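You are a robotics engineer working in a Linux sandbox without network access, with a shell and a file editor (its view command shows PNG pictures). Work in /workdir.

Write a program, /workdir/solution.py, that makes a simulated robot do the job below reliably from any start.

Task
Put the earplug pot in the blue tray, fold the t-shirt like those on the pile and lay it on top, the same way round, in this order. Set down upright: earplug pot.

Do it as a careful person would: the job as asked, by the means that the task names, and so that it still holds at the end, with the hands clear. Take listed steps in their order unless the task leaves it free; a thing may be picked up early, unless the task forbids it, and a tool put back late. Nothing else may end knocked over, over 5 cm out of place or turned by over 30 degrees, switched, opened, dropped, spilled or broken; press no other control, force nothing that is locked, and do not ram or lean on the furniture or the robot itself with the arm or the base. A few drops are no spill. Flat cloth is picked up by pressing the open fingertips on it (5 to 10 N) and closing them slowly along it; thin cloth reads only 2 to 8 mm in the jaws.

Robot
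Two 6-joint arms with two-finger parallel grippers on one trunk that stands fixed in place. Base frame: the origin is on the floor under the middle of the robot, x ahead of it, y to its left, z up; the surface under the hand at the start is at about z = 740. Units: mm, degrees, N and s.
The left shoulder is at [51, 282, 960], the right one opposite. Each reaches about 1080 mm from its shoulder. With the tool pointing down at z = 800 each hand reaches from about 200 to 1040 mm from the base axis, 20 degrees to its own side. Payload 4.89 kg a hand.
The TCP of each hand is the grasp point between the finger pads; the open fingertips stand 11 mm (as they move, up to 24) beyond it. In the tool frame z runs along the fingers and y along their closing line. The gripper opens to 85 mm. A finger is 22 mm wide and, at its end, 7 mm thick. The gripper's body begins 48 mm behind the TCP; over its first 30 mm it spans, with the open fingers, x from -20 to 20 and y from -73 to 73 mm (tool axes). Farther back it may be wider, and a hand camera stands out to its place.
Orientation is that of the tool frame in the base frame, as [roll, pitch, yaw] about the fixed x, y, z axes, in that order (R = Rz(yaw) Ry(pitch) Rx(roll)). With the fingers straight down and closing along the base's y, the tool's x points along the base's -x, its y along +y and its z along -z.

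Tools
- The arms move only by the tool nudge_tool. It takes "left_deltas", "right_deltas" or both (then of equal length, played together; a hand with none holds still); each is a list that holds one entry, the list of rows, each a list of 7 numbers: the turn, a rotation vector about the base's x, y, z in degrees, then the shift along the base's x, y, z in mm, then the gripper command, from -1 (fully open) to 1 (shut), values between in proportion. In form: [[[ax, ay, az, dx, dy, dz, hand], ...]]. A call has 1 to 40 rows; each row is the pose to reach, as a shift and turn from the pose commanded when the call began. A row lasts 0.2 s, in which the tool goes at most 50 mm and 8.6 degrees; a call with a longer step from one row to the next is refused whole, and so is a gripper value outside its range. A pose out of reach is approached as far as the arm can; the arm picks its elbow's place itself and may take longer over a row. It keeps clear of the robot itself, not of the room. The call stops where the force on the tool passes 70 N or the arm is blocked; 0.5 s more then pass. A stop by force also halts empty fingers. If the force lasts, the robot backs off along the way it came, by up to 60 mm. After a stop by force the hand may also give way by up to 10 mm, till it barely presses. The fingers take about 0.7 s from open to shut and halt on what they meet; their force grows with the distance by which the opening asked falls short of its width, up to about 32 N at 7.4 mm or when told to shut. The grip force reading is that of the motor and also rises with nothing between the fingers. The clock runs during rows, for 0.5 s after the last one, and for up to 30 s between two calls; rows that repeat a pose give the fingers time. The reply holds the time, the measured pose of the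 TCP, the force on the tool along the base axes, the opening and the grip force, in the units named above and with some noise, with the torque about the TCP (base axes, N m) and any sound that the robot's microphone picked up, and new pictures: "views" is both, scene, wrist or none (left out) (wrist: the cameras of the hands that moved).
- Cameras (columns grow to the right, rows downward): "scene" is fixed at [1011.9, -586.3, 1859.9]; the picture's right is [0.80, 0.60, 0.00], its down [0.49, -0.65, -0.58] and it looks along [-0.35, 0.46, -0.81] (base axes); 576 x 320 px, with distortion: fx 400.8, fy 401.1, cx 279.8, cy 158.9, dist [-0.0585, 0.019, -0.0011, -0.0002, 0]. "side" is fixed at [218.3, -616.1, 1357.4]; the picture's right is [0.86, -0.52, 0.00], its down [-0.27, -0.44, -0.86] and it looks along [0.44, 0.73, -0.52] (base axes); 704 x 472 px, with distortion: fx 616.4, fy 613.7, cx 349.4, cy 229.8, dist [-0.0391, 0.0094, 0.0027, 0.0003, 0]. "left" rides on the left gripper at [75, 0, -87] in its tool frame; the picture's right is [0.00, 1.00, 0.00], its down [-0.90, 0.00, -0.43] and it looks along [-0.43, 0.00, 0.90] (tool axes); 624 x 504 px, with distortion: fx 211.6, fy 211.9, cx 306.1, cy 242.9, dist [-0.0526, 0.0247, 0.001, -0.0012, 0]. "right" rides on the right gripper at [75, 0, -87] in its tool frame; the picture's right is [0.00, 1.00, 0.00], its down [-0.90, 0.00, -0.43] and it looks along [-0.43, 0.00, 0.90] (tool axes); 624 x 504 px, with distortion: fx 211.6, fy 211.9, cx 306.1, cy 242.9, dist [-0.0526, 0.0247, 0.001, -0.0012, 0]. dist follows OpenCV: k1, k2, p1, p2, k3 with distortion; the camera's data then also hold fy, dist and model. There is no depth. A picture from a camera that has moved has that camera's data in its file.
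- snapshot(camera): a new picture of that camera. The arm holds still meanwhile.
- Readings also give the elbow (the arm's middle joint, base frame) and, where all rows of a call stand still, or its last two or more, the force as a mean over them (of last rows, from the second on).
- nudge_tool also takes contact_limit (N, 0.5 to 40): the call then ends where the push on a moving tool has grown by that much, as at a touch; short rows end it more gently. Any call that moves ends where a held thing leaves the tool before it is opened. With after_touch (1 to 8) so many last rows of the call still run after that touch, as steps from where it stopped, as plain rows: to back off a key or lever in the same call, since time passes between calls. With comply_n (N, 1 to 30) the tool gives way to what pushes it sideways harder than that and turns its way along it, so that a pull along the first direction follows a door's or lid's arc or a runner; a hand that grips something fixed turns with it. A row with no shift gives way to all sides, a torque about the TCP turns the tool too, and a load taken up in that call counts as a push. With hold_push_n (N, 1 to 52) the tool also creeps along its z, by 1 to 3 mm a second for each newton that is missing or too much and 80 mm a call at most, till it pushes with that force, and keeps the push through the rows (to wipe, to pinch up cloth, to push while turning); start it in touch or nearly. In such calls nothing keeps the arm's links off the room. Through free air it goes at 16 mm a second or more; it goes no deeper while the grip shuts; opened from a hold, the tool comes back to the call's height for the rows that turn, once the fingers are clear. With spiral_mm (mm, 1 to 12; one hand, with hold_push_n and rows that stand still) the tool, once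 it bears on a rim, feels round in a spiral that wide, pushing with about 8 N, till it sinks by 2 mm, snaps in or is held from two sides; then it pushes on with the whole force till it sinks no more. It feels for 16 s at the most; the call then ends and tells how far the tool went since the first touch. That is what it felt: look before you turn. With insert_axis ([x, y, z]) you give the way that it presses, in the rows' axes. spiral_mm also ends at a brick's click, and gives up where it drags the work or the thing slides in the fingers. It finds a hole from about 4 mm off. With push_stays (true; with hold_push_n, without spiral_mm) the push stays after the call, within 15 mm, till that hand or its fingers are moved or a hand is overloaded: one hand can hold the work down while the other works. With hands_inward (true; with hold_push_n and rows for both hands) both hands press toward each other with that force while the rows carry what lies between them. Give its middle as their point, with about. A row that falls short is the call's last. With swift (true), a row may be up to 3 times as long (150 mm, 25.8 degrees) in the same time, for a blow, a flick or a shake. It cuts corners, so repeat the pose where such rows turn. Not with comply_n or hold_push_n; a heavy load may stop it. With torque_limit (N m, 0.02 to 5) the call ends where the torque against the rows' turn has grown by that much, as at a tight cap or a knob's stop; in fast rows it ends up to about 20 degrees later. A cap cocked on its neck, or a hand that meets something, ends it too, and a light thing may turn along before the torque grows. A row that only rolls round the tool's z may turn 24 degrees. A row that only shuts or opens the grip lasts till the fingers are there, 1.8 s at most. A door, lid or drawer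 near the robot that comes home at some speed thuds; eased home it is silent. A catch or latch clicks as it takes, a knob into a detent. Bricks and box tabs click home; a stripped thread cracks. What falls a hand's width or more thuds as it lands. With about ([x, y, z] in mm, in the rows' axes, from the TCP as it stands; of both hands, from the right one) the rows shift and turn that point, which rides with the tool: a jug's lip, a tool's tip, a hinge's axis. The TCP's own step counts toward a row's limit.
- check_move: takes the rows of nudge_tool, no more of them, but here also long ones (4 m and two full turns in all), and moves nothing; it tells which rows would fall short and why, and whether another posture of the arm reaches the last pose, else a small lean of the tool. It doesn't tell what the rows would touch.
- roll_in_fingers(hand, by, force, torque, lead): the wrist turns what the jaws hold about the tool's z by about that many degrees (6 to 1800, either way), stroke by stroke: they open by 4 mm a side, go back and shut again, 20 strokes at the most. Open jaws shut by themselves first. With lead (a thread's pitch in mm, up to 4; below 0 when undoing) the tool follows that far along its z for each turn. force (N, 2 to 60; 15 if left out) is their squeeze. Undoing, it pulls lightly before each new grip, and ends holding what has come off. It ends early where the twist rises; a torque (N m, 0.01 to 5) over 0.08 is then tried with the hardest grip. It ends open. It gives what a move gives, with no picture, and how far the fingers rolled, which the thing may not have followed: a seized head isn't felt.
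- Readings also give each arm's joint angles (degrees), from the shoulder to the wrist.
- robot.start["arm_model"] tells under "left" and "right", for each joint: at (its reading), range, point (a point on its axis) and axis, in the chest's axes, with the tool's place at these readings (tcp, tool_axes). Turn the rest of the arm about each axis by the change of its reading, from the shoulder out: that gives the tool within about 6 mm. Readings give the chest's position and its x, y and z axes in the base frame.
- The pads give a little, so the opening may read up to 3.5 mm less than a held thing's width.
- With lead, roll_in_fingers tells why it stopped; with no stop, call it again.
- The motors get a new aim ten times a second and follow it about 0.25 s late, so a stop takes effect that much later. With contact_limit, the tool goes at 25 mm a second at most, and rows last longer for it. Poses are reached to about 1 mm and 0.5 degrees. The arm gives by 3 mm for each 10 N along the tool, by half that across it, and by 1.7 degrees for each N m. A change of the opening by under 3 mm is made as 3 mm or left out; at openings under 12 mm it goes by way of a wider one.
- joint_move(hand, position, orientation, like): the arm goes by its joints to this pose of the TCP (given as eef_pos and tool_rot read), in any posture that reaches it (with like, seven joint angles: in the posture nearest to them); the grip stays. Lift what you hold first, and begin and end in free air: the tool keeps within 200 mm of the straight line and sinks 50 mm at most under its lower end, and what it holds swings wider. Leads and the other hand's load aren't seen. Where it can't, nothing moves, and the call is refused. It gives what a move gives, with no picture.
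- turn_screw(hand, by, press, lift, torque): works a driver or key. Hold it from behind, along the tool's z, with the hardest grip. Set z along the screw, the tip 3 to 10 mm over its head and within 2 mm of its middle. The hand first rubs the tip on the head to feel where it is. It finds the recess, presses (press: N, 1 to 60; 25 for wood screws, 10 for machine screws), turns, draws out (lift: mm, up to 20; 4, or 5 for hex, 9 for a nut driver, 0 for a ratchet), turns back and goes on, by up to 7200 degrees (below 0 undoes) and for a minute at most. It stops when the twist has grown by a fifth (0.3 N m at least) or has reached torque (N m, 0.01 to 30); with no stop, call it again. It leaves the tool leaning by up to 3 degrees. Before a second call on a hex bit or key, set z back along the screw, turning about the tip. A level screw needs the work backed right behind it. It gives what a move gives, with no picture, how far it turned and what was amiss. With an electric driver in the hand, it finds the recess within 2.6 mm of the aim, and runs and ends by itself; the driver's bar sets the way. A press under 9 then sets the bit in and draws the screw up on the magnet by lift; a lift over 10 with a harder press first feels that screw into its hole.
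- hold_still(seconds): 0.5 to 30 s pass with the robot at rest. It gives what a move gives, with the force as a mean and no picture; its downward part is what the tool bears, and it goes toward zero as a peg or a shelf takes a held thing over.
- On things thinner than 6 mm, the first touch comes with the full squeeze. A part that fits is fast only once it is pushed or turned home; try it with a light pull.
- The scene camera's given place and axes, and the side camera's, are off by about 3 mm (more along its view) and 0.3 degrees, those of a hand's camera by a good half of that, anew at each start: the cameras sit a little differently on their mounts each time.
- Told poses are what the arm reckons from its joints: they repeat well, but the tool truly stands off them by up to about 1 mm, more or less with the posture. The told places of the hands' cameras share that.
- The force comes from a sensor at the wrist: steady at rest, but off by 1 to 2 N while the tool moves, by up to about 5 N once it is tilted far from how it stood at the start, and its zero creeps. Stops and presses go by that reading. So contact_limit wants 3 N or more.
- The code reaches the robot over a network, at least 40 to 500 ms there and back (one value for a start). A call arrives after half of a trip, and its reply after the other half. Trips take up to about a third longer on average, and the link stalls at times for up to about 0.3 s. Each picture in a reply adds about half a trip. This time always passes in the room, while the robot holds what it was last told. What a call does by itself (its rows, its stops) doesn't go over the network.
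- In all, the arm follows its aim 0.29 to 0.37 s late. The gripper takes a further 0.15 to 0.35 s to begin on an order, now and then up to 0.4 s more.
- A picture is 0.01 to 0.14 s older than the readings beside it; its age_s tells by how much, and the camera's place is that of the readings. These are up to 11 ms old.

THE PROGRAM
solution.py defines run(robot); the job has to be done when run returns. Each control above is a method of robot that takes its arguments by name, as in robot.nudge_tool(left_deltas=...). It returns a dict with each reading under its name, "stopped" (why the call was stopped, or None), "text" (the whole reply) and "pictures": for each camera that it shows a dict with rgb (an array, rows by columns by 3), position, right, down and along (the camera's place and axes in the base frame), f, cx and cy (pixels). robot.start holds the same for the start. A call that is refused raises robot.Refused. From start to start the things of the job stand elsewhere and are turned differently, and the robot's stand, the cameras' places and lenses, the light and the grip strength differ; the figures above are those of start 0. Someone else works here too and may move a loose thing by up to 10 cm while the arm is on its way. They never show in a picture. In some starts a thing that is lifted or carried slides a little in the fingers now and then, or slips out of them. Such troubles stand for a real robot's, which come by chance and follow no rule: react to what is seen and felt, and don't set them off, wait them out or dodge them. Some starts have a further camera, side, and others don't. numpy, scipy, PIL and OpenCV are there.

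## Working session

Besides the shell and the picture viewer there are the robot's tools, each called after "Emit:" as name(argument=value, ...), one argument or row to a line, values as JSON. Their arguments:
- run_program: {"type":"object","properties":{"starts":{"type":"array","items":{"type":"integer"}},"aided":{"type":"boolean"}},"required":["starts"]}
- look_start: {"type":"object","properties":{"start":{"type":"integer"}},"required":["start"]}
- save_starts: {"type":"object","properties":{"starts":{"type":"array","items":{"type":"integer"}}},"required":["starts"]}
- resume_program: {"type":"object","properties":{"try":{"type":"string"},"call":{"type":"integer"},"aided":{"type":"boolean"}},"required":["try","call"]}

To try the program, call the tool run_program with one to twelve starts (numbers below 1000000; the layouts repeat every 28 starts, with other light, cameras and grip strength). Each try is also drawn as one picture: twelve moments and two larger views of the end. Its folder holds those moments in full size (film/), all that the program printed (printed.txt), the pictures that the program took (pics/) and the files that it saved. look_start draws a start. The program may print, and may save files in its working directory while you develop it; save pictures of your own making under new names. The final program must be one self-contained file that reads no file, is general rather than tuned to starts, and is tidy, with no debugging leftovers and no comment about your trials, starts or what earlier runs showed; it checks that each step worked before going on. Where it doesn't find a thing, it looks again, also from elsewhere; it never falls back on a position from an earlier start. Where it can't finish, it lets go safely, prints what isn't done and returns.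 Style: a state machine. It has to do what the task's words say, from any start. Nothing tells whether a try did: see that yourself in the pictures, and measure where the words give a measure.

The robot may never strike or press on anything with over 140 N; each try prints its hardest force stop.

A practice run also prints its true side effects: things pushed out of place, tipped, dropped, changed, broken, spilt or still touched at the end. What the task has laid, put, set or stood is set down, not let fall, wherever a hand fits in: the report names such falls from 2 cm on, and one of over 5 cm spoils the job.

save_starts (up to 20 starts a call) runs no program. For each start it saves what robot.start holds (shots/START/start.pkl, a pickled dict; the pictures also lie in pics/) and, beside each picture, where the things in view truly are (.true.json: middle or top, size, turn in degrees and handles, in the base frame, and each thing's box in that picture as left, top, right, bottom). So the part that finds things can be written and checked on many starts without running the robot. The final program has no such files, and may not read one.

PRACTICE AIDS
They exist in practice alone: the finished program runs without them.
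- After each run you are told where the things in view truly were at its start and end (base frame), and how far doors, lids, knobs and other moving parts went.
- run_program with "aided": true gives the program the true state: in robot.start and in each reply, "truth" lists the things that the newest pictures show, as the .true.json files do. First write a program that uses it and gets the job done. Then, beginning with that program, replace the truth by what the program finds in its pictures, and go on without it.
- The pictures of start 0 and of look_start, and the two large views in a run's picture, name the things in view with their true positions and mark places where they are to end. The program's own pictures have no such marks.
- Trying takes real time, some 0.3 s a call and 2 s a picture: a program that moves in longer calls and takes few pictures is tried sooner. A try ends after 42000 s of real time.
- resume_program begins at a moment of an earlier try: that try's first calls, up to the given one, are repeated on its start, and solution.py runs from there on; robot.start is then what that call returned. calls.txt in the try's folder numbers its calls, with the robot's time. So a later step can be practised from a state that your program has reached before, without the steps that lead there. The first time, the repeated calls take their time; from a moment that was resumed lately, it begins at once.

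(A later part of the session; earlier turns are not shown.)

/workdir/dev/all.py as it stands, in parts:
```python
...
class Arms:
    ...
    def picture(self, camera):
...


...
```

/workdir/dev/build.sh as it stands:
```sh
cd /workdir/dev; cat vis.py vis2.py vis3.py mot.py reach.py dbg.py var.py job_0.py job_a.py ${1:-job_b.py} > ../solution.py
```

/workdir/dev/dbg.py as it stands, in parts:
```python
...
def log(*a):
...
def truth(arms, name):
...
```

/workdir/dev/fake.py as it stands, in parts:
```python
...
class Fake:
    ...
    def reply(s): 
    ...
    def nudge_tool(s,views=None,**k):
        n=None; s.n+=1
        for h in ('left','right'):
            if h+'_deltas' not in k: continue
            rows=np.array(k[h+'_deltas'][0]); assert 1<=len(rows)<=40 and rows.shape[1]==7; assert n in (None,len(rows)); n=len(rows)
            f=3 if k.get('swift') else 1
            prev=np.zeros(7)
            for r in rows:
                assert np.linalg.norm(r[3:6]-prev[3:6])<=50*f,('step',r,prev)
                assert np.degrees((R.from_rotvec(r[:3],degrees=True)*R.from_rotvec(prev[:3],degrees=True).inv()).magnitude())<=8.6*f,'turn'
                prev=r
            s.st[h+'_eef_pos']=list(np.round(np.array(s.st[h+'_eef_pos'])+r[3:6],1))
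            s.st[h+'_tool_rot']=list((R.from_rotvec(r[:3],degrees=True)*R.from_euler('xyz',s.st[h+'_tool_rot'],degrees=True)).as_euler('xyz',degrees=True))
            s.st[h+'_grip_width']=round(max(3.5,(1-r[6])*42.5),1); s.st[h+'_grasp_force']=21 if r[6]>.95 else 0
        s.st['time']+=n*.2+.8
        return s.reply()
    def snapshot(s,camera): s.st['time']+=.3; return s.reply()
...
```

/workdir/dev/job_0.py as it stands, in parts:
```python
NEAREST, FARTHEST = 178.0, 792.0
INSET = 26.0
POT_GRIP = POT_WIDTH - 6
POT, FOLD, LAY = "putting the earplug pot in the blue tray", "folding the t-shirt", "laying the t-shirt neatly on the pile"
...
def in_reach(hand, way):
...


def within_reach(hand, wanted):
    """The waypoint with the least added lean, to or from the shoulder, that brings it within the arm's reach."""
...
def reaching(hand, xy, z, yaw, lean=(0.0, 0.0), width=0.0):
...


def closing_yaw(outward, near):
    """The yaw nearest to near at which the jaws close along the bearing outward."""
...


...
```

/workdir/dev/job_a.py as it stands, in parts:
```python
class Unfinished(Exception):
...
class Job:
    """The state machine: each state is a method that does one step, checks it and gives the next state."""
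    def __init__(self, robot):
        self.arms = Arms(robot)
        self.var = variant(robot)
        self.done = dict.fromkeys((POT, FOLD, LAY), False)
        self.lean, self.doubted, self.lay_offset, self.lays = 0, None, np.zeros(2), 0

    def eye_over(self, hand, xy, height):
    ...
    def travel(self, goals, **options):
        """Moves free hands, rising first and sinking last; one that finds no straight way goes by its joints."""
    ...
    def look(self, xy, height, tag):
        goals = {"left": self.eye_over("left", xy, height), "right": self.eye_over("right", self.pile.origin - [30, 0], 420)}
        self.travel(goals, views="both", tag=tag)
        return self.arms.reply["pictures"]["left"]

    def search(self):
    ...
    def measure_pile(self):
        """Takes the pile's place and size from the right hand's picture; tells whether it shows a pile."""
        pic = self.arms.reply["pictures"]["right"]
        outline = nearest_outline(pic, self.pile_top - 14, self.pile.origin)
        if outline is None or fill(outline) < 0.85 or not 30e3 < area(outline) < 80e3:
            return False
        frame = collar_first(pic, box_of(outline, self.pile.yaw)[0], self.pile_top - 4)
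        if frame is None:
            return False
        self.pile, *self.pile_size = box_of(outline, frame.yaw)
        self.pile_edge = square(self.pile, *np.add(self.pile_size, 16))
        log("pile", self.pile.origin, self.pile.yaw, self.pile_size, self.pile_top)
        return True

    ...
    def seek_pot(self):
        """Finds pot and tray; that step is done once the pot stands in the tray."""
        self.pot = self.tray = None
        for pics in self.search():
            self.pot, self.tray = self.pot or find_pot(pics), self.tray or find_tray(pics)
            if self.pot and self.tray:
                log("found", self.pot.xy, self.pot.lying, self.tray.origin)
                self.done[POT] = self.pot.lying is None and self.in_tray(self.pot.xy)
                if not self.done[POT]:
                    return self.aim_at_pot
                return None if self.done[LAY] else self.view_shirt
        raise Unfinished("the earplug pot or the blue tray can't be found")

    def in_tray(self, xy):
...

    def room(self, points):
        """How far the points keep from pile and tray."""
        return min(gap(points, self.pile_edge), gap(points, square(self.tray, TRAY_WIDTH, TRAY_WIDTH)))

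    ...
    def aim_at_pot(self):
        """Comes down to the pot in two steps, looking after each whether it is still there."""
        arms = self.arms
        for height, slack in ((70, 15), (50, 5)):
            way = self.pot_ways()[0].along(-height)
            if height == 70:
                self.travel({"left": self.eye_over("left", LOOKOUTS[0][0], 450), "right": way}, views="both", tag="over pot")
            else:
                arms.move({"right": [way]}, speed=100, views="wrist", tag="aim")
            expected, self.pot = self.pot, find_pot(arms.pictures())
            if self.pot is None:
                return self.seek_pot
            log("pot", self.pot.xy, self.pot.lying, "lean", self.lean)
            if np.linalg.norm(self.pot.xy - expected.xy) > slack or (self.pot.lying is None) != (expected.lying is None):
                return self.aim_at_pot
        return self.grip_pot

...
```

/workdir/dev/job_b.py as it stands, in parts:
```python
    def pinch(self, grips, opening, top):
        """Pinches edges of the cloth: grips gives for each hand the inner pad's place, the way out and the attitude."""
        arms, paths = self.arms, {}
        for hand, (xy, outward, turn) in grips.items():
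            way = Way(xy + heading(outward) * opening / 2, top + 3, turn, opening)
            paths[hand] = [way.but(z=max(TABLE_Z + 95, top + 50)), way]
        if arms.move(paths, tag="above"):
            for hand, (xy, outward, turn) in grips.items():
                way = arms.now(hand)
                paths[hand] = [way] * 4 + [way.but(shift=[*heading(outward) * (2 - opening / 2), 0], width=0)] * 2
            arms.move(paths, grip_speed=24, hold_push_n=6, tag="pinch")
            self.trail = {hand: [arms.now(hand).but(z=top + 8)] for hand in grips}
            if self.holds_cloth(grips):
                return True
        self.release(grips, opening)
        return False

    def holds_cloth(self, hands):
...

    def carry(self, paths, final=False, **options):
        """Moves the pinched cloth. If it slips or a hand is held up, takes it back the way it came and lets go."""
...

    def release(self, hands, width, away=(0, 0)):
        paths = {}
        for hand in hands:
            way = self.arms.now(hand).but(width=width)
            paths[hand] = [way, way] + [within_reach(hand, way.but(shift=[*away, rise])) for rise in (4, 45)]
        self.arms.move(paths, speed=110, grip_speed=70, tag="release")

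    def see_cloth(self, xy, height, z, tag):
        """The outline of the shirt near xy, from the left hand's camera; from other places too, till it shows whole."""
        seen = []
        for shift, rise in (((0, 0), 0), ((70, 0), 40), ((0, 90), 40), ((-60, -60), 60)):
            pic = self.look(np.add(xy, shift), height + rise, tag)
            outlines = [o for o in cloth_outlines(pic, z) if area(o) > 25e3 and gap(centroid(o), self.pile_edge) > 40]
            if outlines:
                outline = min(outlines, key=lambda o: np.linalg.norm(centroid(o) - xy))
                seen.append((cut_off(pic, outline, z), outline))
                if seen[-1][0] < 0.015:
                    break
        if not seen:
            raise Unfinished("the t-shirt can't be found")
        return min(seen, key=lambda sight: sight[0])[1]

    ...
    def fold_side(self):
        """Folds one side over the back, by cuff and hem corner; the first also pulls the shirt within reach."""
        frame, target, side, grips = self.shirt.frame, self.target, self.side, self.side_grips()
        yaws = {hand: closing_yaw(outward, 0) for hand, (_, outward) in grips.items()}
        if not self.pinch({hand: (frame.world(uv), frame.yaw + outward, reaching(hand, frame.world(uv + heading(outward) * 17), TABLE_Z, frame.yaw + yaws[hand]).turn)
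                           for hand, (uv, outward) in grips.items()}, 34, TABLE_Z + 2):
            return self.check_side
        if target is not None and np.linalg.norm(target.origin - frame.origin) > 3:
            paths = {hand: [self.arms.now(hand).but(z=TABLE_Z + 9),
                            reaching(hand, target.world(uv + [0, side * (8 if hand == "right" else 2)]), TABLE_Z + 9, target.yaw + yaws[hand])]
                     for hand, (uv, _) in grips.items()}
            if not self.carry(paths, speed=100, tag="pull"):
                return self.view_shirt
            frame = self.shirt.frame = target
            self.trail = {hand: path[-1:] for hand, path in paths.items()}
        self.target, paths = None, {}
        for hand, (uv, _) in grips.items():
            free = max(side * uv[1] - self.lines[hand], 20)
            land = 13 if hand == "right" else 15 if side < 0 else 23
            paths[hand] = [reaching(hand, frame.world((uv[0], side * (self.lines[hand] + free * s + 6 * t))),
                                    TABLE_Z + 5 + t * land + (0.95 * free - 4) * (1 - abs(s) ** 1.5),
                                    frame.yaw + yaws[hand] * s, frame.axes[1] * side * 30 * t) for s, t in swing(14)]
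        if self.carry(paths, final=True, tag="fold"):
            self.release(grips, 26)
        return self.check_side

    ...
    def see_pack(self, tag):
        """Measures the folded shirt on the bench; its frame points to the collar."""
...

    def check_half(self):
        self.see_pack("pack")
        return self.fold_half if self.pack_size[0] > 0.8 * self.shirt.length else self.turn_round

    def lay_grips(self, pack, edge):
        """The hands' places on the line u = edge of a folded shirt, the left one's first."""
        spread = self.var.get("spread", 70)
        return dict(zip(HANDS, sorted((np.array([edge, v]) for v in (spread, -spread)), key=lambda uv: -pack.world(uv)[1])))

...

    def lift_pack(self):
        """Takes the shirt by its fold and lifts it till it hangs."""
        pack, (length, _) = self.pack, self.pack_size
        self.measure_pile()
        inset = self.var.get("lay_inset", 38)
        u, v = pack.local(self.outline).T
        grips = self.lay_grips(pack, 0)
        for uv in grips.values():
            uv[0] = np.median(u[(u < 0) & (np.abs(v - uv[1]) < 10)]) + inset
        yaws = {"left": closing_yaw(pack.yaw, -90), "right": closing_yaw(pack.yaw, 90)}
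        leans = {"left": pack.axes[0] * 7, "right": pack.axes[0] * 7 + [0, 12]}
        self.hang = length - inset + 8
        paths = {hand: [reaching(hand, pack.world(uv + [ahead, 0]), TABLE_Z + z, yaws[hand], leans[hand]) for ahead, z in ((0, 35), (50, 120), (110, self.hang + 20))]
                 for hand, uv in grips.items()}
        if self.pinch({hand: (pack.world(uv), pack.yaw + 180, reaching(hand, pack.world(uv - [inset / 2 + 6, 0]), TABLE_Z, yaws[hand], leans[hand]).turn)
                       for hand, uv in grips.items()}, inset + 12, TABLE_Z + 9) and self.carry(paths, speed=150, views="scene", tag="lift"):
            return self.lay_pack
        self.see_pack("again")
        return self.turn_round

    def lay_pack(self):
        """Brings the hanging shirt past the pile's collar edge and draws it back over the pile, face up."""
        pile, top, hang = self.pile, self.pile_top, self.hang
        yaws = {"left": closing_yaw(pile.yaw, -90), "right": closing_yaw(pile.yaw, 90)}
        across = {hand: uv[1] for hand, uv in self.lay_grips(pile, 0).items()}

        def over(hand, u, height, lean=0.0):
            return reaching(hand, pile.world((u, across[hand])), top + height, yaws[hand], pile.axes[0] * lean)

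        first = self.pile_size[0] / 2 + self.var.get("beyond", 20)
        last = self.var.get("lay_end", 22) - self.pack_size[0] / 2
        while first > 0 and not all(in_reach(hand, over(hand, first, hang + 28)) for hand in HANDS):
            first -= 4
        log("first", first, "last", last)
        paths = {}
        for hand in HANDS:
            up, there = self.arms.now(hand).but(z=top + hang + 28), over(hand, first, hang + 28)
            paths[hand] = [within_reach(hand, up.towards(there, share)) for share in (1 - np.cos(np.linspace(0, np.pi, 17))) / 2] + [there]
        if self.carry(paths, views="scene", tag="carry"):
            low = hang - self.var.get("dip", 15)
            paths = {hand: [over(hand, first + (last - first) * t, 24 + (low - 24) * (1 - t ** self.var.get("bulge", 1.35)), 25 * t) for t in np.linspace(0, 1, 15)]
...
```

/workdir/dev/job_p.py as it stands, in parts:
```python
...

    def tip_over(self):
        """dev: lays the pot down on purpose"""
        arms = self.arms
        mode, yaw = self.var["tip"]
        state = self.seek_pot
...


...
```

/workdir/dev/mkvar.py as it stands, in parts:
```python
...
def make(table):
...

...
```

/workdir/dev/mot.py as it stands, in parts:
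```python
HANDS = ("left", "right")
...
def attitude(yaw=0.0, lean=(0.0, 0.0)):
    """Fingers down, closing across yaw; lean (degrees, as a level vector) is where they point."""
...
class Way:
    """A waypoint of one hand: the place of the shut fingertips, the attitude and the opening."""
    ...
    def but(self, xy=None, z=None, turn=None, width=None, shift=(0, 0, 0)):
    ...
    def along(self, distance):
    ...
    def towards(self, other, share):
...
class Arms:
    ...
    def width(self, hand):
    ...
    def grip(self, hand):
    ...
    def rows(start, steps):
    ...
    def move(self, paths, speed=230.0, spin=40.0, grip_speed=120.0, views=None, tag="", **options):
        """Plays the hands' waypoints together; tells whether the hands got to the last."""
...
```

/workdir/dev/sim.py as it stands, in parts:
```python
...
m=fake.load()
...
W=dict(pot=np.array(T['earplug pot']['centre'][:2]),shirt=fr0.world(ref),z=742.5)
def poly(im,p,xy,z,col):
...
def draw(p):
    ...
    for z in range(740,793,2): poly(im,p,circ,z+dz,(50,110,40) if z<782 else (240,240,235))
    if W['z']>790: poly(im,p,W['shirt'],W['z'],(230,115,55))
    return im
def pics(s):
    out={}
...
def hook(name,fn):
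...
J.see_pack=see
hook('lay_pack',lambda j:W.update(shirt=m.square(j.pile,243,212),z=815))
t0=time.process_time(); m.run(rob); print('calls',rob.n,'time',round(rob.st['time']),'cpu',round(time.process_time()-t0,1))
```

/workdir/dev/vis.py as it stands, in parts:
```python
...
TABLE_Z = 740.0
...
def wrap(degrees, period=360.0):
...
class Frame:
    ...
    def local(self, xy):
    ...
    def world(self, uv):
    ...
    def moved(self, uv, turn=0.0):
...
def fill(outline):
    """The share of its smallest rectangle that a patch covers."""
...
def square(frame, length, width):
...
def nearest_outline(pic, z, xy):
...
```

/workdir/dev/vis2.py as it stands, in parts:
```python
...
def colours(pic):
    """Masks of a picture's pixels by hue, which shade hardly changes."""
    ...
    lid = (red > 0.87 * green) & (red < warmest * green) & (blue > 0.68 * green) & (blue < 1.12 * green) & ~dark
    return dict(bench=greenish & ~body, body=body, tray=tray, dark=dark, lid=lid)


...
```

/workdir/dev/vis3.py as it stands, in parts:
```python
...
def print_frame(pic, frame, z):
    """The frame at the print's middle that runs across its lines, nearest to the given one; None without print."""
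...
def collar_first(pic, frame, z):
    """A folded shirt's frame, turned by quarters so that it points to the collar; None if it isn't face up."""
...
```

```bash
cd /workdir/dev; python3 - <<'E'
def sub(f,old,new):
    s=open(f).read(); assert s.count(old)==1,(f,old); open(f,'w').write(s.replace(old,new))
def between(f,a,b,new):
    s=open(f).read(); i=s.index(a); j=s.index(b,i) if b else len(s); open(f,'w').write(s[:i]+new+s[j:])

sub('vis2.py','''    return dict(bench=greenish & ~body, body=body, tray=tray, dark=dark, lid=lid)
''','''    return dict(bench=greenish & ~body, body=body, tray=tray, dark=dark, lid=lid, cloth=red > 1.3 * green + 15)


def shifted(before, after):
    """The share of the cloth that lies elsewhere in a fixed camera's later picture."""
    was, now = colours(before), colours(after)
    return min((was["cloth"] & now["bench"]).sum(), (was["bench"] & now["cloth"]).sum()) / (was["cloth"].sum() + 1)
''')
sub('job_a.py','''        self.travel(goals, views="both", tag=tag)
''','''        self.travel(goals, views="both", tag=tag)
        self.scene = self.arms.reply["pictures"]["scene"]
''')
sub('job_a.py','''            if self.pot is None:
                return self.seek_pot
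''','''            if self.pot is None or self.pot_is_placed():
                return self.seek_pot
''')
sub('job_a.py','''self.done[POT] = self.pot.lying is None and self.in_tray(self.pot.xy)''','''self.done[POT] = self.pot_is_placed()''')
sub('job_a.py','''    def room(self, points):''','''    def pot_is_placed(self):
        return self.pot.lying is None and self.in_tray(self.pot.xy)

    def room(self, points):''')
sub('job_a.py','''        log("pile", self.pile.origin, self.pile.yaw, self.pile_size, self.pile_top)
''','''        self.pile_print = self.pile.local(print_frame(pic, self.pile, self.pile_top - 4).origin)
        log("pile", self.pile.origin, self.pile.yaw, self.pile_size, self.pile_top, self.pile_print)
''')
sub('job_0.py','''        self.lean, self.doubted, self.lay_offset, self.lays = 0, None, np.zeros(2), 0
''','''        self.lean, self.lay_offset, self.lays = 0, np.array(self.var.get("offset", (0.0, 4.0))), 0
''')
f='job_b.py'
sub(f,'''        if arms.move(paths, tag="above"):
''','''        there = arms.move(paths, views="scene", tag="above")
        log("shifted", 100 * shifted(self.scene, arms.reply["pictures"]["scene"]))
        if there and shifted(self.scene, arms.reply["pictures"]["scene"]) < 0.03:
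''')
between(f,'    def release(','    def see_cloth(','''    def release(self, hands, width, away=(0, 0)):
        """Opens and backs out, then shuts to feel whether cloth clings to a finger; if so, lays it down again."""
        arms = self.arms
        down = {hand: arms.now(hand) for hand in hands}
        for more in (0, 8, 20):
            paths = {}
            for hand, way in down.items():
                opened = way.but(width=width + more)
                aside = within_reach(hand, opened.but(shift=[*away, 4]))
                out = within_reach(hand, aside.along(-50))
                paths[hand] = [way] * (more > 0) + [opened, opened, aside, out] + [out.but(width=0)] * 3
            arms.move(paths, speed=110, grip_speed=70, tag="release")
            down = {hand: way.but(width=0) for hand, way in down.items() if self.holds_cloth([hand])}
            if not down:
                break

''')
sub(f,'''34, TABLE_Z + 2):
            return self.check_side
''','''34, TABLE_Z + 2):
            return self.view_shirt if target else self.check_side
''')
between(f,'    def check_half(','    def lay_grips(','''    def check_half(self):
        self.see_pack("pack")
        if self.pack_size[0] > 0.8 * self.shirt.length:
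            return self.fold_half
        self.done[FOLD] = np.abs(np.subtract(self.pack_size, self.pile_size) - 8).max() < 25 and fill(self.outline) > 0.8
        return self.turn_round

''')
sub(f,'self.var.get("spread", 70)','self.var.get("spread", 78)')
between(f,'    def lift_pack(',None,'''    def lift_pack(self):
        """Takes the shirt from the bench, looking first whether the pile is still in its place."""
        if not self.lays:
            self.measure_pile()
        u, v = self.pack.local(self.outline).T
        grips = self.lay_grips(self.pack, 0)
        for uv in grips.values():
            uv[0] = np.median(u[(u < 0) & (np.abs(v - uv[1]) < 10)]) + FOLD_INSET
        if self.hang_up(grips, TABLE_Z):
            return self.lay_pack
        self.see_pack("again")
        return self.turn_round

    def hang_up(self, grips, floor):
        """Takes the folded shirt by its fold and lifts it till it hangs."""
        pack = self.pack
        yaws = {"left": closing_yaw(pack.yaw, -90), "right": closing_yaw(pack.yaw, 90)}
        leans = {"left": pack.axes[0] * 7, "right": pack.axes[0] * 7 + [0, 12 if floor == TABLE_Z else 0]}
        self.hang = self.pack_size[0] - FOLD_INSET + 8
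        paths = {hand: [reaching(hand, pack.world(uv + [ahead, 0]), floor + z, yaws[hand], leans[hand]) for ahead, z in ((0, 35), (50, 120), (110, self.hang + 20))]
                 for hand, uv in grips.items()}
        return self.pinch({hand: (pack.world(uv), pack.yaw + 180, reaching(hand, pack.world(uv - [FOLD_INSET / 2 + 6, 0]), floor, yaws[hand], leans[hand]).turn)
                           for hand, uv in grips.items()}, FOLD_INSET + 12, floor + 9) and self.carry(paths, speed=150, views="scene", tag="lift")

    def lay_pack(self):
        """Brings the hanging shirt past the pile's collar edge and draws it back over the pile, face up."""
        pile, top, hang = self.pile.moved(self.lay_offset), self.pile_top, self.hang
        yaws = {"left": closing_yaw(pile.yaw, -90), "right": closing_yaw(pile.yaw, 90)}
        across = {hand: uv[1] + np.sign(uv[1]) * self.var.get("stretch", 0) for hand, uv in self.lay_grips(pile, 0).items()}

        def over(hand, u, height, lean=0.0):
            return reaching(hand, pile.world((u, across[hand])), top + height, yaws[hand], pile.axes[0] * lean)

        first = self.pile_size[0] / 2 + self.var.get("beyond", 20)
        last = self.var.get("lay_end", 31) - self.pack_size[0] / 2
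        while first > 0 and not all(in_reach(hand, over(hand, first, hang + 28)) for hand in HANDS):
            first -= 4
        log("first", first, "last", last)
        paths = {}
        for hand in HANDS:
            up, there = self.arms.now(hand).but(z=top + hang + 28), over(hand, first, hang + 28)
            paths[hand] = [within_reach(hand, up.towards(there, share)) for share in (1 - np.cos(np.linspace(0, np.pi, 17))) / 2] + [there]
        if self.carry(paths, views="scene", tag="carry"):
            low = hang - self.var.get("dip", 15)
            paths = {hand: [over(hand, first + (last - first) * t, 24 + (low - 24) * (1 - t ** self.var.get("bulge", 1.35)), 25 * t) for t in np.linspace(0, 1, 15)]
                     for hand in HANDS}
            if self.carry(paths, final=True, speed=120, views="scene", tag="lay"):
                self.release(HANDS, 40, -pile.axes[0] * self.var.get("lay_wipe", 25))
                self.lays += 1
        if self.lays:
            return self.check_pile
        self.see_pack("again")
        return self.turn_round

    def check_pile(self):
        """Measures how the shirt lies on the pile, by its outline and by its print."""
        pile, top = self.pile, self.pile_top
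        self.look(self.eye, 480, "check")
        pic = self.arms.reply["pictures"]["right"]
        printed, facing = print_frame(pic, pile, top + 18), collar_first(pic, pile, top + 18)
        if printed is None or abs(wrap(facing.yaw - pile.yaw)) > 45:
            raise Unfinished("the t-shirt doesn't lie on the pile face up and the same way round")
        back = pile.local(nearest_outline(pic, top + 18, pile.origin))[:, 0].min()
        u, v = pile.local(nearest_outline(pic, top + 6, pile.origin)).T
        beyond = np.array([[-back, -v.min()], [u.max(), v.max()]]) - np.add(self.pile_size, 8) / 2
        self.pack = printed.moved(-self.pile_print - [(self.pack_size[0] - self.pile_size[0] - 8) / 2, 0])
        off, askew = pile.local(self.pack.origin), wrap(self.pack.yaw - pile.yaw)
        log("final", beyond, off, askew, truth(self.arms, "small t-shirt"))
        self.dev_views()
        self.done[LAY] = beyond.max() < 22 and np.abs(off).max() < 22 and abs(askew) < 9
        if self.done[LAY]:
            return self.seek_pot
        if self.lays > 2:
            raise Unfinished("the t-shirt lies off the pile's edges")
        self.lay_offset = np.clip(self.lay_offset - 0.5 * off, -10, 10) if "offset" not in self.var else np.array([0, 4.0])
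        return self.lift_again

    def lift_again(self):
        """Takes the shirt off the pile, to lay it straighter."""
        grips = self.lay_grips(self.pack, FOLD_INSET - self.pack_size[0] / 2)
        return self.lay_pack if self.hang_up(grips, self.pile_top + 8) else self.check_pile

    def dev_views(self):
        arms = self.arms
        with suppress(Exception):
            arms.robot.snapshot(camera="side")
        if "pat" in self.var:
            force, u = self.var.pop("pat")
            ways = {hand: Way(self.pack.world(uv), self.pile_top + 32, attitude(closing_yaw(self.pile.yaw + 90, 0)), 50)
                    for hand, uv in self.lay_grips(self.pack, u).items()}
            self.travel({hand: way.but(turn=attitude(closing_yaw(self.pile.yaw, -90 if hand == "left" else 90)), width=30) for hand, way in ways.items()}, tag="over pat")
            arms.move({hand: [arms.now(hand)] * 12 for hand in HANDS}, hold_push_n=force, tag="pat")
            self.look(self.eye, 480, "check")
            log("final patted", truth(self.arms, "small t-shirt"))
            with suppress(Exception):
                arms.robot.snapshot(camera="side")

    def let_go(self):
        """Sets down what the hands still hold, and lifts them clear."""
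        arms = self.arms
        laden = [hand for hand in HANDS if arms.grip(hand) > 8 and arms.width(hand) > 0.9]
        if laden:
            arms.move({hand: [arms.now(hand).but(z=TABLE_Z + 8)] for hand in laden}, speed=25, contact_limit=4)
        opened = {hand: arms.now(hand).but(width=max(arms.width(hand), 50)) for hand in HANDS}
        arms.move({hand: [way, way, way.over(TABLE_Z + 200)] for hand, way in opened.items()})


def run(robot):
    job = Job(robot)
    state, visits = job.survey, Counter()
    try:
        while state:
            visits[state.__name__] += 1
            log("==", state.__name__)
            if visits[state.__name__] > (16 if state.__name__.endswith("pot") else 6):
                raise Unfinished(f"the step {state.__name__} keeps failing")
            state = state()
    except Exception as why:
        import traceback; log(traceback.format_exc())
        print("Stopped:", why)
        with suppress(robot.Refused):
            job.let_go()
    undone = [step for step, done in job.done.items() if not done]
    print("Not done: " + "; ".join(undone) if undone else "Done.")
''')
sub('job_0.py','INSET = 26.0','INSET, FOLD_INSET = 26.0, 38.0')
s=open('fake.py').read()
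s=s.replace("round(max(3.5,(1-r[6])*42.5),1); s.st[h+'_grasp_force']","round(max(3.5*s.has[h],(1-r[6])*42.5),1); s.st[h+'_grasp_force']")
s=s.replace("            s.st[h+'_eef_pos']=list(","            s.has[h]=1 if 'hold_push_n' in k and r[6]>.95 else 0 if rows[:,6].min()<.9 else s.has[h]\n            s.st[h+'_eef_pos']=list(")
s=s.replace("s.n=0\n","s.n=0; s.has=dict(left=0,right=0)\n")
open('fake.py','w').write(s)
E
python3 -c "
import mkvar; mkvar.make({3:dict(offset=(0.,30.),pat=(10,-95))})"; sh build.sh; python3 sim.py 3; grep -v "^  t=" log.txt | cut -c1-200 | tail -32
```

```text
calls 38 time 120 cpu 2.2
pot [637.7, -101.4] None lean 0
pot [637.0, -101.1] None lean 0
== grip_pot
== carry_pot
tray [863.1, -170.1]
== set_pot
== leave_pot
== seek_pot
found [864.4, -170.1] None [862.1, -170.2]
== view_shirt
shirt [426.2, 247.1] -2.7 181.7 496.0 0.74
bench 375.7
pull (60, 0)
== fold_side
== check_side
side -1 0.82 [422.9, 186.5] -2.7 {-1: (105.8, 105.9, 106.0), 1: (182.0, 182.1, 267.1)} ()
== fold_side
== check_side
side 1 0.66 [422.7, 187.4] -2.9 {-1: (107.1, 106.8, 106.6), 1: (105.8, 106.4, 106.9)} ()
== fold_half
strip [667.4, 175.0] -2.7 489.6 213.3
== check_half
pack [749.5, 171.1] -2.7 (246.5, 215.1) 0.99 (2.0, 0.25, 0.30, 0.23) ()
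== turn_round
turned [669.9, 121.1] -167.5 (246.5, 215.1) 0.99 (1.78, 0.23, 0.42, 0.24) ()
== turn_round
== lift_pack
pile [521.3, -281.0] 5.0 (239.6, 213.5) 802.0 [-0.28, -0.18]
== lay_pack
first 139.8 last -101.3
== check_pile
final (-124.7, 127.1, -110.1, 109.9) None ()Traceback (most recent call last):
  File "<stdin>", line 33, in <module>
  File "<stdin>", line 2, in sub
AssertionError: ('job_0.py', '        self.lean, self.doubted, self.lay_offset, self.lays = 0, None, np.zeros(2), 0\n')
```

```bash
cd /workdir/dev; cat > ed.py <<'E'
def sub(f,old,new):
    s=open(f).read(); assert s.count(old)==1,(f,s.count(old),old); open(f,'w').write(s.replace(old,new))
def between(f,a,b,new):
    s=open(f).read(); i=s.index(a); j=s.index(b,i) if b else len(s); open(f,'w').write(s[:i]+new+s[j:])
E
python3 - <<'E'
from ed import *
sub('job_a.py','''        self.lean, self.doubted, self.lay_offset, self.lays = 0, None, np.zeros(2), 0
''','''        self.lean, self.lay_offset, self.lays = 0, np.array(self.var.get("offset", (0.0, 4.0))), 0
''')
f='job_b.py'
sub(f,'''        if arms.move(paths, tag="above"):
''','''        there = arms.move(paths, views="scene", tag="above")
        log("shifted", 100 * shifted(self.scene, arms.reply["pictures"]["scene"]))
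        if there and shifted(self.scene, arms.reply["pictures"]["scene"]) < 0.03:
''')
between(f,'    def release(','    def see_cloth(','''    def release(self, hands, width, away=(0, 0)):
        """Opens and backs out, then shuts to feel whether cloth clings to a finger; if so, lays it down again."""
        arms = self.arms
        down = {hand: arms.now(hand) for hand in hands}
        for more in (0, 8, 20):
            paths = {}
            for hand, way in down.items():
                opened = way.but(width=width + more)
                aside = within_reach(hand, opened.but(shift=[*away, 4]))
                out = within_reach(hand, aside.along(-50))
                paths[hand] = [way] * (more > 0) + [opened, opened, aside, out] + [out.but(width=0)] * 3
            arms.move(paths, speed=110, grip_speed=70, tag="release")
            down = {hand: way.but(width=0) for hand, way in down.items() if self.holds_cloth([hand])}
            if not down:
                break

''')
sub(f,'''34, TABLE_Z + 2):
            return self.check_side
''','''34, TABLE_Z + 2):
            return self.view_shirt if target else self.check_side
''')
between(f,'    def check_half(','    def lay_grips(','''    def check_half(self):
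        self.see_pack("pack")
        if self.pack_size[0] > 0.8 * self.shirt.length:
            return self.fold_half
        self.done[FOLD] = np.abs(np.subtract(self.pack_size, self.pile_size) - 8).max() < 25 and fill(self.outline) > 0.8
        return self.turn_round

''')
sub(f,'self.var.get("spread", 70)','self.var.get("spread", 78)')
between(f,'    def lift_pack(',None,'''    def lift_pack(self):
        """Takes the shirt from the bench, looking first whether the pile is still in its place."""
        self.measure_pile()
        u, v = self.pack.local(self.outline).T
        grips = self.lay_grips(self.pack, 0)
        for uv in grips.values():
            uv[0] = np.median(u[(u < 0) & (np.abs(v - uv[1]) < 10)]) + FOLD_INSET
        if self.hang_up(grips, TABLE_Z):
            return self.lay_pack
        self.see_pack("again")
        return self.turn_round

    def hang_up(self, grips, floor):
        """Takes the folded shirt by its fold and lifts it till it hangs."""
        pack = self.pack
        yaws = {"left": closing_yaw(pack.yaw, -90), "right": closing_yaw(pack.yaw, 90)}
        leans = {"left": pack.axes[0] * 7, "right": pack.axes[0] * 7 + [0, 12 if floor == TABLE_Z else 0]}
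        self.hang = self.pack_size[0] - FOLD_INSET + 8
        paths = {hand: [reaching(hand, pack.world(uv + [ahead, 0]), floor + z, yaws[hand], leans[hand]) for ahead, z in ((0, 35), (50, 120), (110, self.hang + 20))]
                 for hand, uv in grips.items()}
        return self.pinch({hand: (pack.world(uv), pack.yaw + 180, reaching(hand, pack.world(uv - [FOLD_INSET / 2 + 6, 0]), floor, yaws[hand], leans[hand]).turn)
                           for hand, uv in grips.items()}, FOLD_INSET + 12, floor + 9) and self.carry(paths, speed=150, views="scene", tag="lift")

    def lay_pack(self):
        """Brings the hanging shirt past the pile's collar edge and draws it back over the pile, face up."""
        pile, top, hang = self.pile.moved(self.lay_offset), self.pile_top, self.hang
        yaws = {"left": closing_yaw(pile.yaw, -90), "right": closing_yaw(pile.yaw, 90)}
        across = {hand: uv[1] + np.sign(uv[1]) * self.var.get("stretch", 0) for hand, uv in self.lay_grips(pile, 0).items()}

        def over(hand, u, height, lean=0.0):
            return reaching(hand, pile.world((u, across[hand])), top + height, yaws[hand], pile.axes[0] * lean)

        first = self.pile_size[0] / 2 + self.var.get("beyond", 20)
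        last = self.var.get("lay_end", 31) - self.pack_size[0] / 2
        while first > 0 and not all(in_reach(hand, over(hand, first, hang + 28)) for hand in HANDS):
            first -= 4
        log("first", first, "last", last)
        paths = {}
        for hand in HANDS:
            up, there = self.arms.now(hand).but(z=top + hang + 28), over(hand, first, hang + 28)
            paths[hand] = [within_reach(hand, up.towards(there, share)) for share in (1 - np.cos(np.linspace(0, np.pi, 17))) / 2] + [there]
        if self.carry(paths, views="scene", tag="carry"):
            low = hang - self.var.get("dip", 15)
            paths = {hand: [over(hand, first + (last - first) * t, 24 + (low - 24) * (1 - t ** self.var.get("bulge", 1.35)), 25 * t) for t in np.linspace(0, 1, 15)]
                     for hand in HANDS}
            if self.carry(paths, final=True, speed=120, views="scene", tag="lay"):
                self.release(HANDS, 40, -pile.axes[0] * self.var.get("lay_wipe", 25))
                self.lays += 1
        if self.lays:
            return self.check_pile
        self.see_pack("again")
        return self.turn_round

    def check_pile(self):
        """Measures how the shirt lies on the pile, by its outline and by its print."""
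        pile, top = self.pile, self.pile_top
        self.look(self.eye, 480, "check")
        pic = self.arms.reply["pictures"]["right"]
        printed, facing = print_frame(pic, pile, top + 18), collar_first(pic, pile, top + 18)
        log("facing", facing and facing.yaw - pile.yaw)
        if printed is None:
            raise Unfinished("the t-shirt doesn't lie on the pile face up and the same way round")
        back = pile.local(nearest_outline(pic, top + 18, pile.origin))[:, 0].min()
        u, v = pile.local(nearest_outline(pic, top + 6, pile.origin)).T
        beyond = np.array([[-back, -v.min()], [u.max(), v.max()]]) - np.add(self.pile_size, 8) / 2
        self.pack = printed.moved(-self.pile_print - [(self.pack_size[0] - self.pile_size[0] - 8) / 2, 0])
        off, askew = pile.local(self.pack.origin), wrap(self.pack.yaw - pile.yaw)
        log("final", beyond, off, askew, truth(self.arms, "small t-shirt"))
        self.dev_views()
        self.done[LAY] = beyond.max() < 22 and np.abs(off).max() < 22 and abs(askew) < 9
        if self.done[LAY]:
            return self.seek_pot
        if self.lays > 1:
            raise Unfinished("the t-shirt lies off the pile's edges")
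        self.lay_offset = np.clip(self.lay_offset - 0.5 * off, -10, 10) if "offset" not in self.var else np.array([0, 4.0])
        return self.lift_again

    def lift_again(self):
        """Takes the shirt off the pile, to lay it straighter."""
        grips = self.lay_grips(self.pack, FOLD_INSET - self.pack_size[0] / 2)
        return self.lay_pack if self.hang_up(grips, self.pile_top + 8) else self.check_pile

    def dev_views(self):
        arms = self.arms
        with suppress(Exception):
            arms.robot.snapshot(camera="side")
        if "pat" in self.var:
            force, u = self.var.pop("pat")
            self.travel({hand: reaching(hand, self.pack.world(uv), self.pile_top + 34, closing_yaw(self.pile.yaw, -90 if hand == "left" else 90), width=20)
                         for hand, uv in self.lay_grips(self.pack, u).items()}, tag="over pat")
            arms.move({hand: [arms.now(hand)] * 12 for hand in HANDS}, hold_push_n=force, tag="pat")
            self.look(self.eye, 480, "check")
            log("final patted", truth(self.arms, "small t-shirt"))
            with suppress(Exception):
                arms.robot.snapshot(camera="side")

    def let_go(self):
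        """Sets down what the hands still hold, and lifts them clear."""
        arms = self.arms
        laden = [hand for hand in HANDS if arms.grip(hand) > 8 and arms.width(hand) > 0.9]
        if laden:
            arms.move({hand: [arms.now(hand).but(z=TABLE_Z + 8)] for hand in laden}, speed=25, contact_limit=4)
        opened = {hand: arms.now(hand).but(width=max(arms.width(hand), 50)) for hand in HANDS}
        arms.move({hand: [way, way, way.over(TABLE_Z + 200)] for hand, way in opened.items()})


def run(robot):
    job = Job(robot)
    state, visits = job.survey, Counter()
    try:
        while state:
            visits[state.__name__] += 1
            log("==", state.__name__)
            if visits[state.__name__] > (16 if state.__name__.endswith("pot") else 6):
                raise Unfinished(f"the step {state.__name__} keeps failing")
            state = state()
    except Exception as why:
        import traceback; log(traceback.format_exc())
        print("Stopped:", why)
        with suppress(robot.Refused):
            job.let_go()
    undone = [step for step, done in job.done.items() if not done]
    print("Not done: " + "; ".join(undone) if undone else "Done.")
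''')
sub('job_0.py','INSET = 26.0','INSET, FOLD_INSET = 26.0, 38.0')
s=open('fake.py').read()
s=s.replace("round(max(3.5,(1-r[6])*42.5),1); s.st[h+'_grasp_force']","round(max(3.5*s.has[h],(1-r[6])*42.5),1); s.st[h+'_grasp_force']")
s=s.replace("            s.st[h+'_eef_pos']=list(","            s.has[h]=1 if 'hold_push_n' in k and r[6]>.95 else 0 if rows[:,6].min()<.9 else s.has[h]\n            s.st[h+'_eef_pos']=list(")
s=s.replace("s.n=0\n","s.n=0; s.has=dict(left=0,right=0)\n")
open('fake.py','w').write(s)
sub('sim.py',"    if W['z']>790: poly(im,p,W['shirt'],W['z'],(230,115,55))\n","""    if W['z']>790:
        poly(im,p,W['shirt'],W['z'],(230,115,55)); poly(im,p,m.square(W['laid'],30,100),820,(250,230,220)); poly(im,p,W['laid'].world(np.c_[105-62*np.cos(a),62*np.sin(a)]),820,(180,85,35))
""")
sub('sim.py',"hook('lay_pack',lambda j:W.update(shirt=m.square(j.pile,243,212),z=815))","hook('lay_pack',lambda j:W.update(laid=j.pile.moved(j.lay_offset),shirt=m.square(j.pile.moved(j.lay_offset),243,212),z=815))")
E
sh build.sh; python3 sim.py 3; grep -v "^  t=" log.txt | cut -c1-200 | tail -32
```

```text
Done.
calls 48 time 161 cpu 2.8
== check_side
side -1 0.82 [422.9, 186.5] -2.7 {-1: (105.8, 105.9, 106.0), 1: (182.0, 182.1, 267.1)} ()
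== fold_side
shifted 0.00
== check_side
side 1 0.66 [422.7, 187.4] -2.9 {-1: (107.1, 106.8, 106.6), 1: (105.8, 106.4, 106.9)} ()
== fold_half
strip [667.4, 175.0] -2.7 489.6 213.3
shifted 0.00
== check_half
pack [749.5, 171.1] -2.7 (246.5, 215.1) 0.99 (2.0, 0.25, 0.30, 0.23) ()
== turn_round
turned [679.9, 111.1] -167.5 (246.5, 215.1) 0.99 (1.78, 0.23, 0.42, 0.24) ()
== turn_round
== lift_pack
pile [521.3, -281.0] 5.0 (239.6, 213.5) 802.0 [-0.28, -0.18]
shifted 0.00
== lay_pack
first 139.8 last -92.3
== check_pile
facing 0.00
final [[-2.9, -9.3], [2.4, 29.2]] [0.8, 30.4] -0.11 ()
final patted ()
== lift_again
shifted 0.00
== lay_pack
first 139.8 last -92.3
== check_pile
facing 0.00
final [[-2.9, -5.3], [2.4, 2.7]] [0.9, 4.5] -0.00 ()
== seek_pot
found [867.0, -168.3] None [859.5, -170.5]
```

```bash
cd /workdir/dev; python3 - <<'E'
from ed import *
p=open('job_p.py').read()
tip=p[p.index('    def tip_over'):p.index('\n\ndef run')]
sub('job_b.py','    def let_go(self):',tip+'\n    def let_go(self):')
sub('job_b.py','''            state = state()
''','''            state = state()
            if "tip" in job.var and not visits["tip_over"]:
                state = job.tip_over
''') if False else None
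s=open('job_b.py').read()
s=s.replace('''keeps failing")
            state = state()
''','''keeps failing")
            state = state()
            if "tip" in job.var and not visits["tip_over"]:
                state = job.tip_over
''')
open('job_b.py','w').write(s)
import mkvar
mkvar.make({28:dict(pat=(10,-100)),29:dict(tip=('bench',90)),2:dict(stretch=4),31:dict(offset=(0.,32.)),32:dict(offset=(28.,0.)),34:dict(pat=(20,-95)),91:dict(),36:dict(stretch=4,sleeve_line=6),37:dict(tip=('bench',-70)),38:dict(pat=(10,-80)),67:dict(stretch=8),41:dict(stretch=4,hem_line=-1)})
E
sh build.sh; python3 sim.py 2; python3 sim.py 31
```

```text
Done.
calls 38 time 121 cpu 2.4
Done.
calls 45 time 151 cpu 2.7
```

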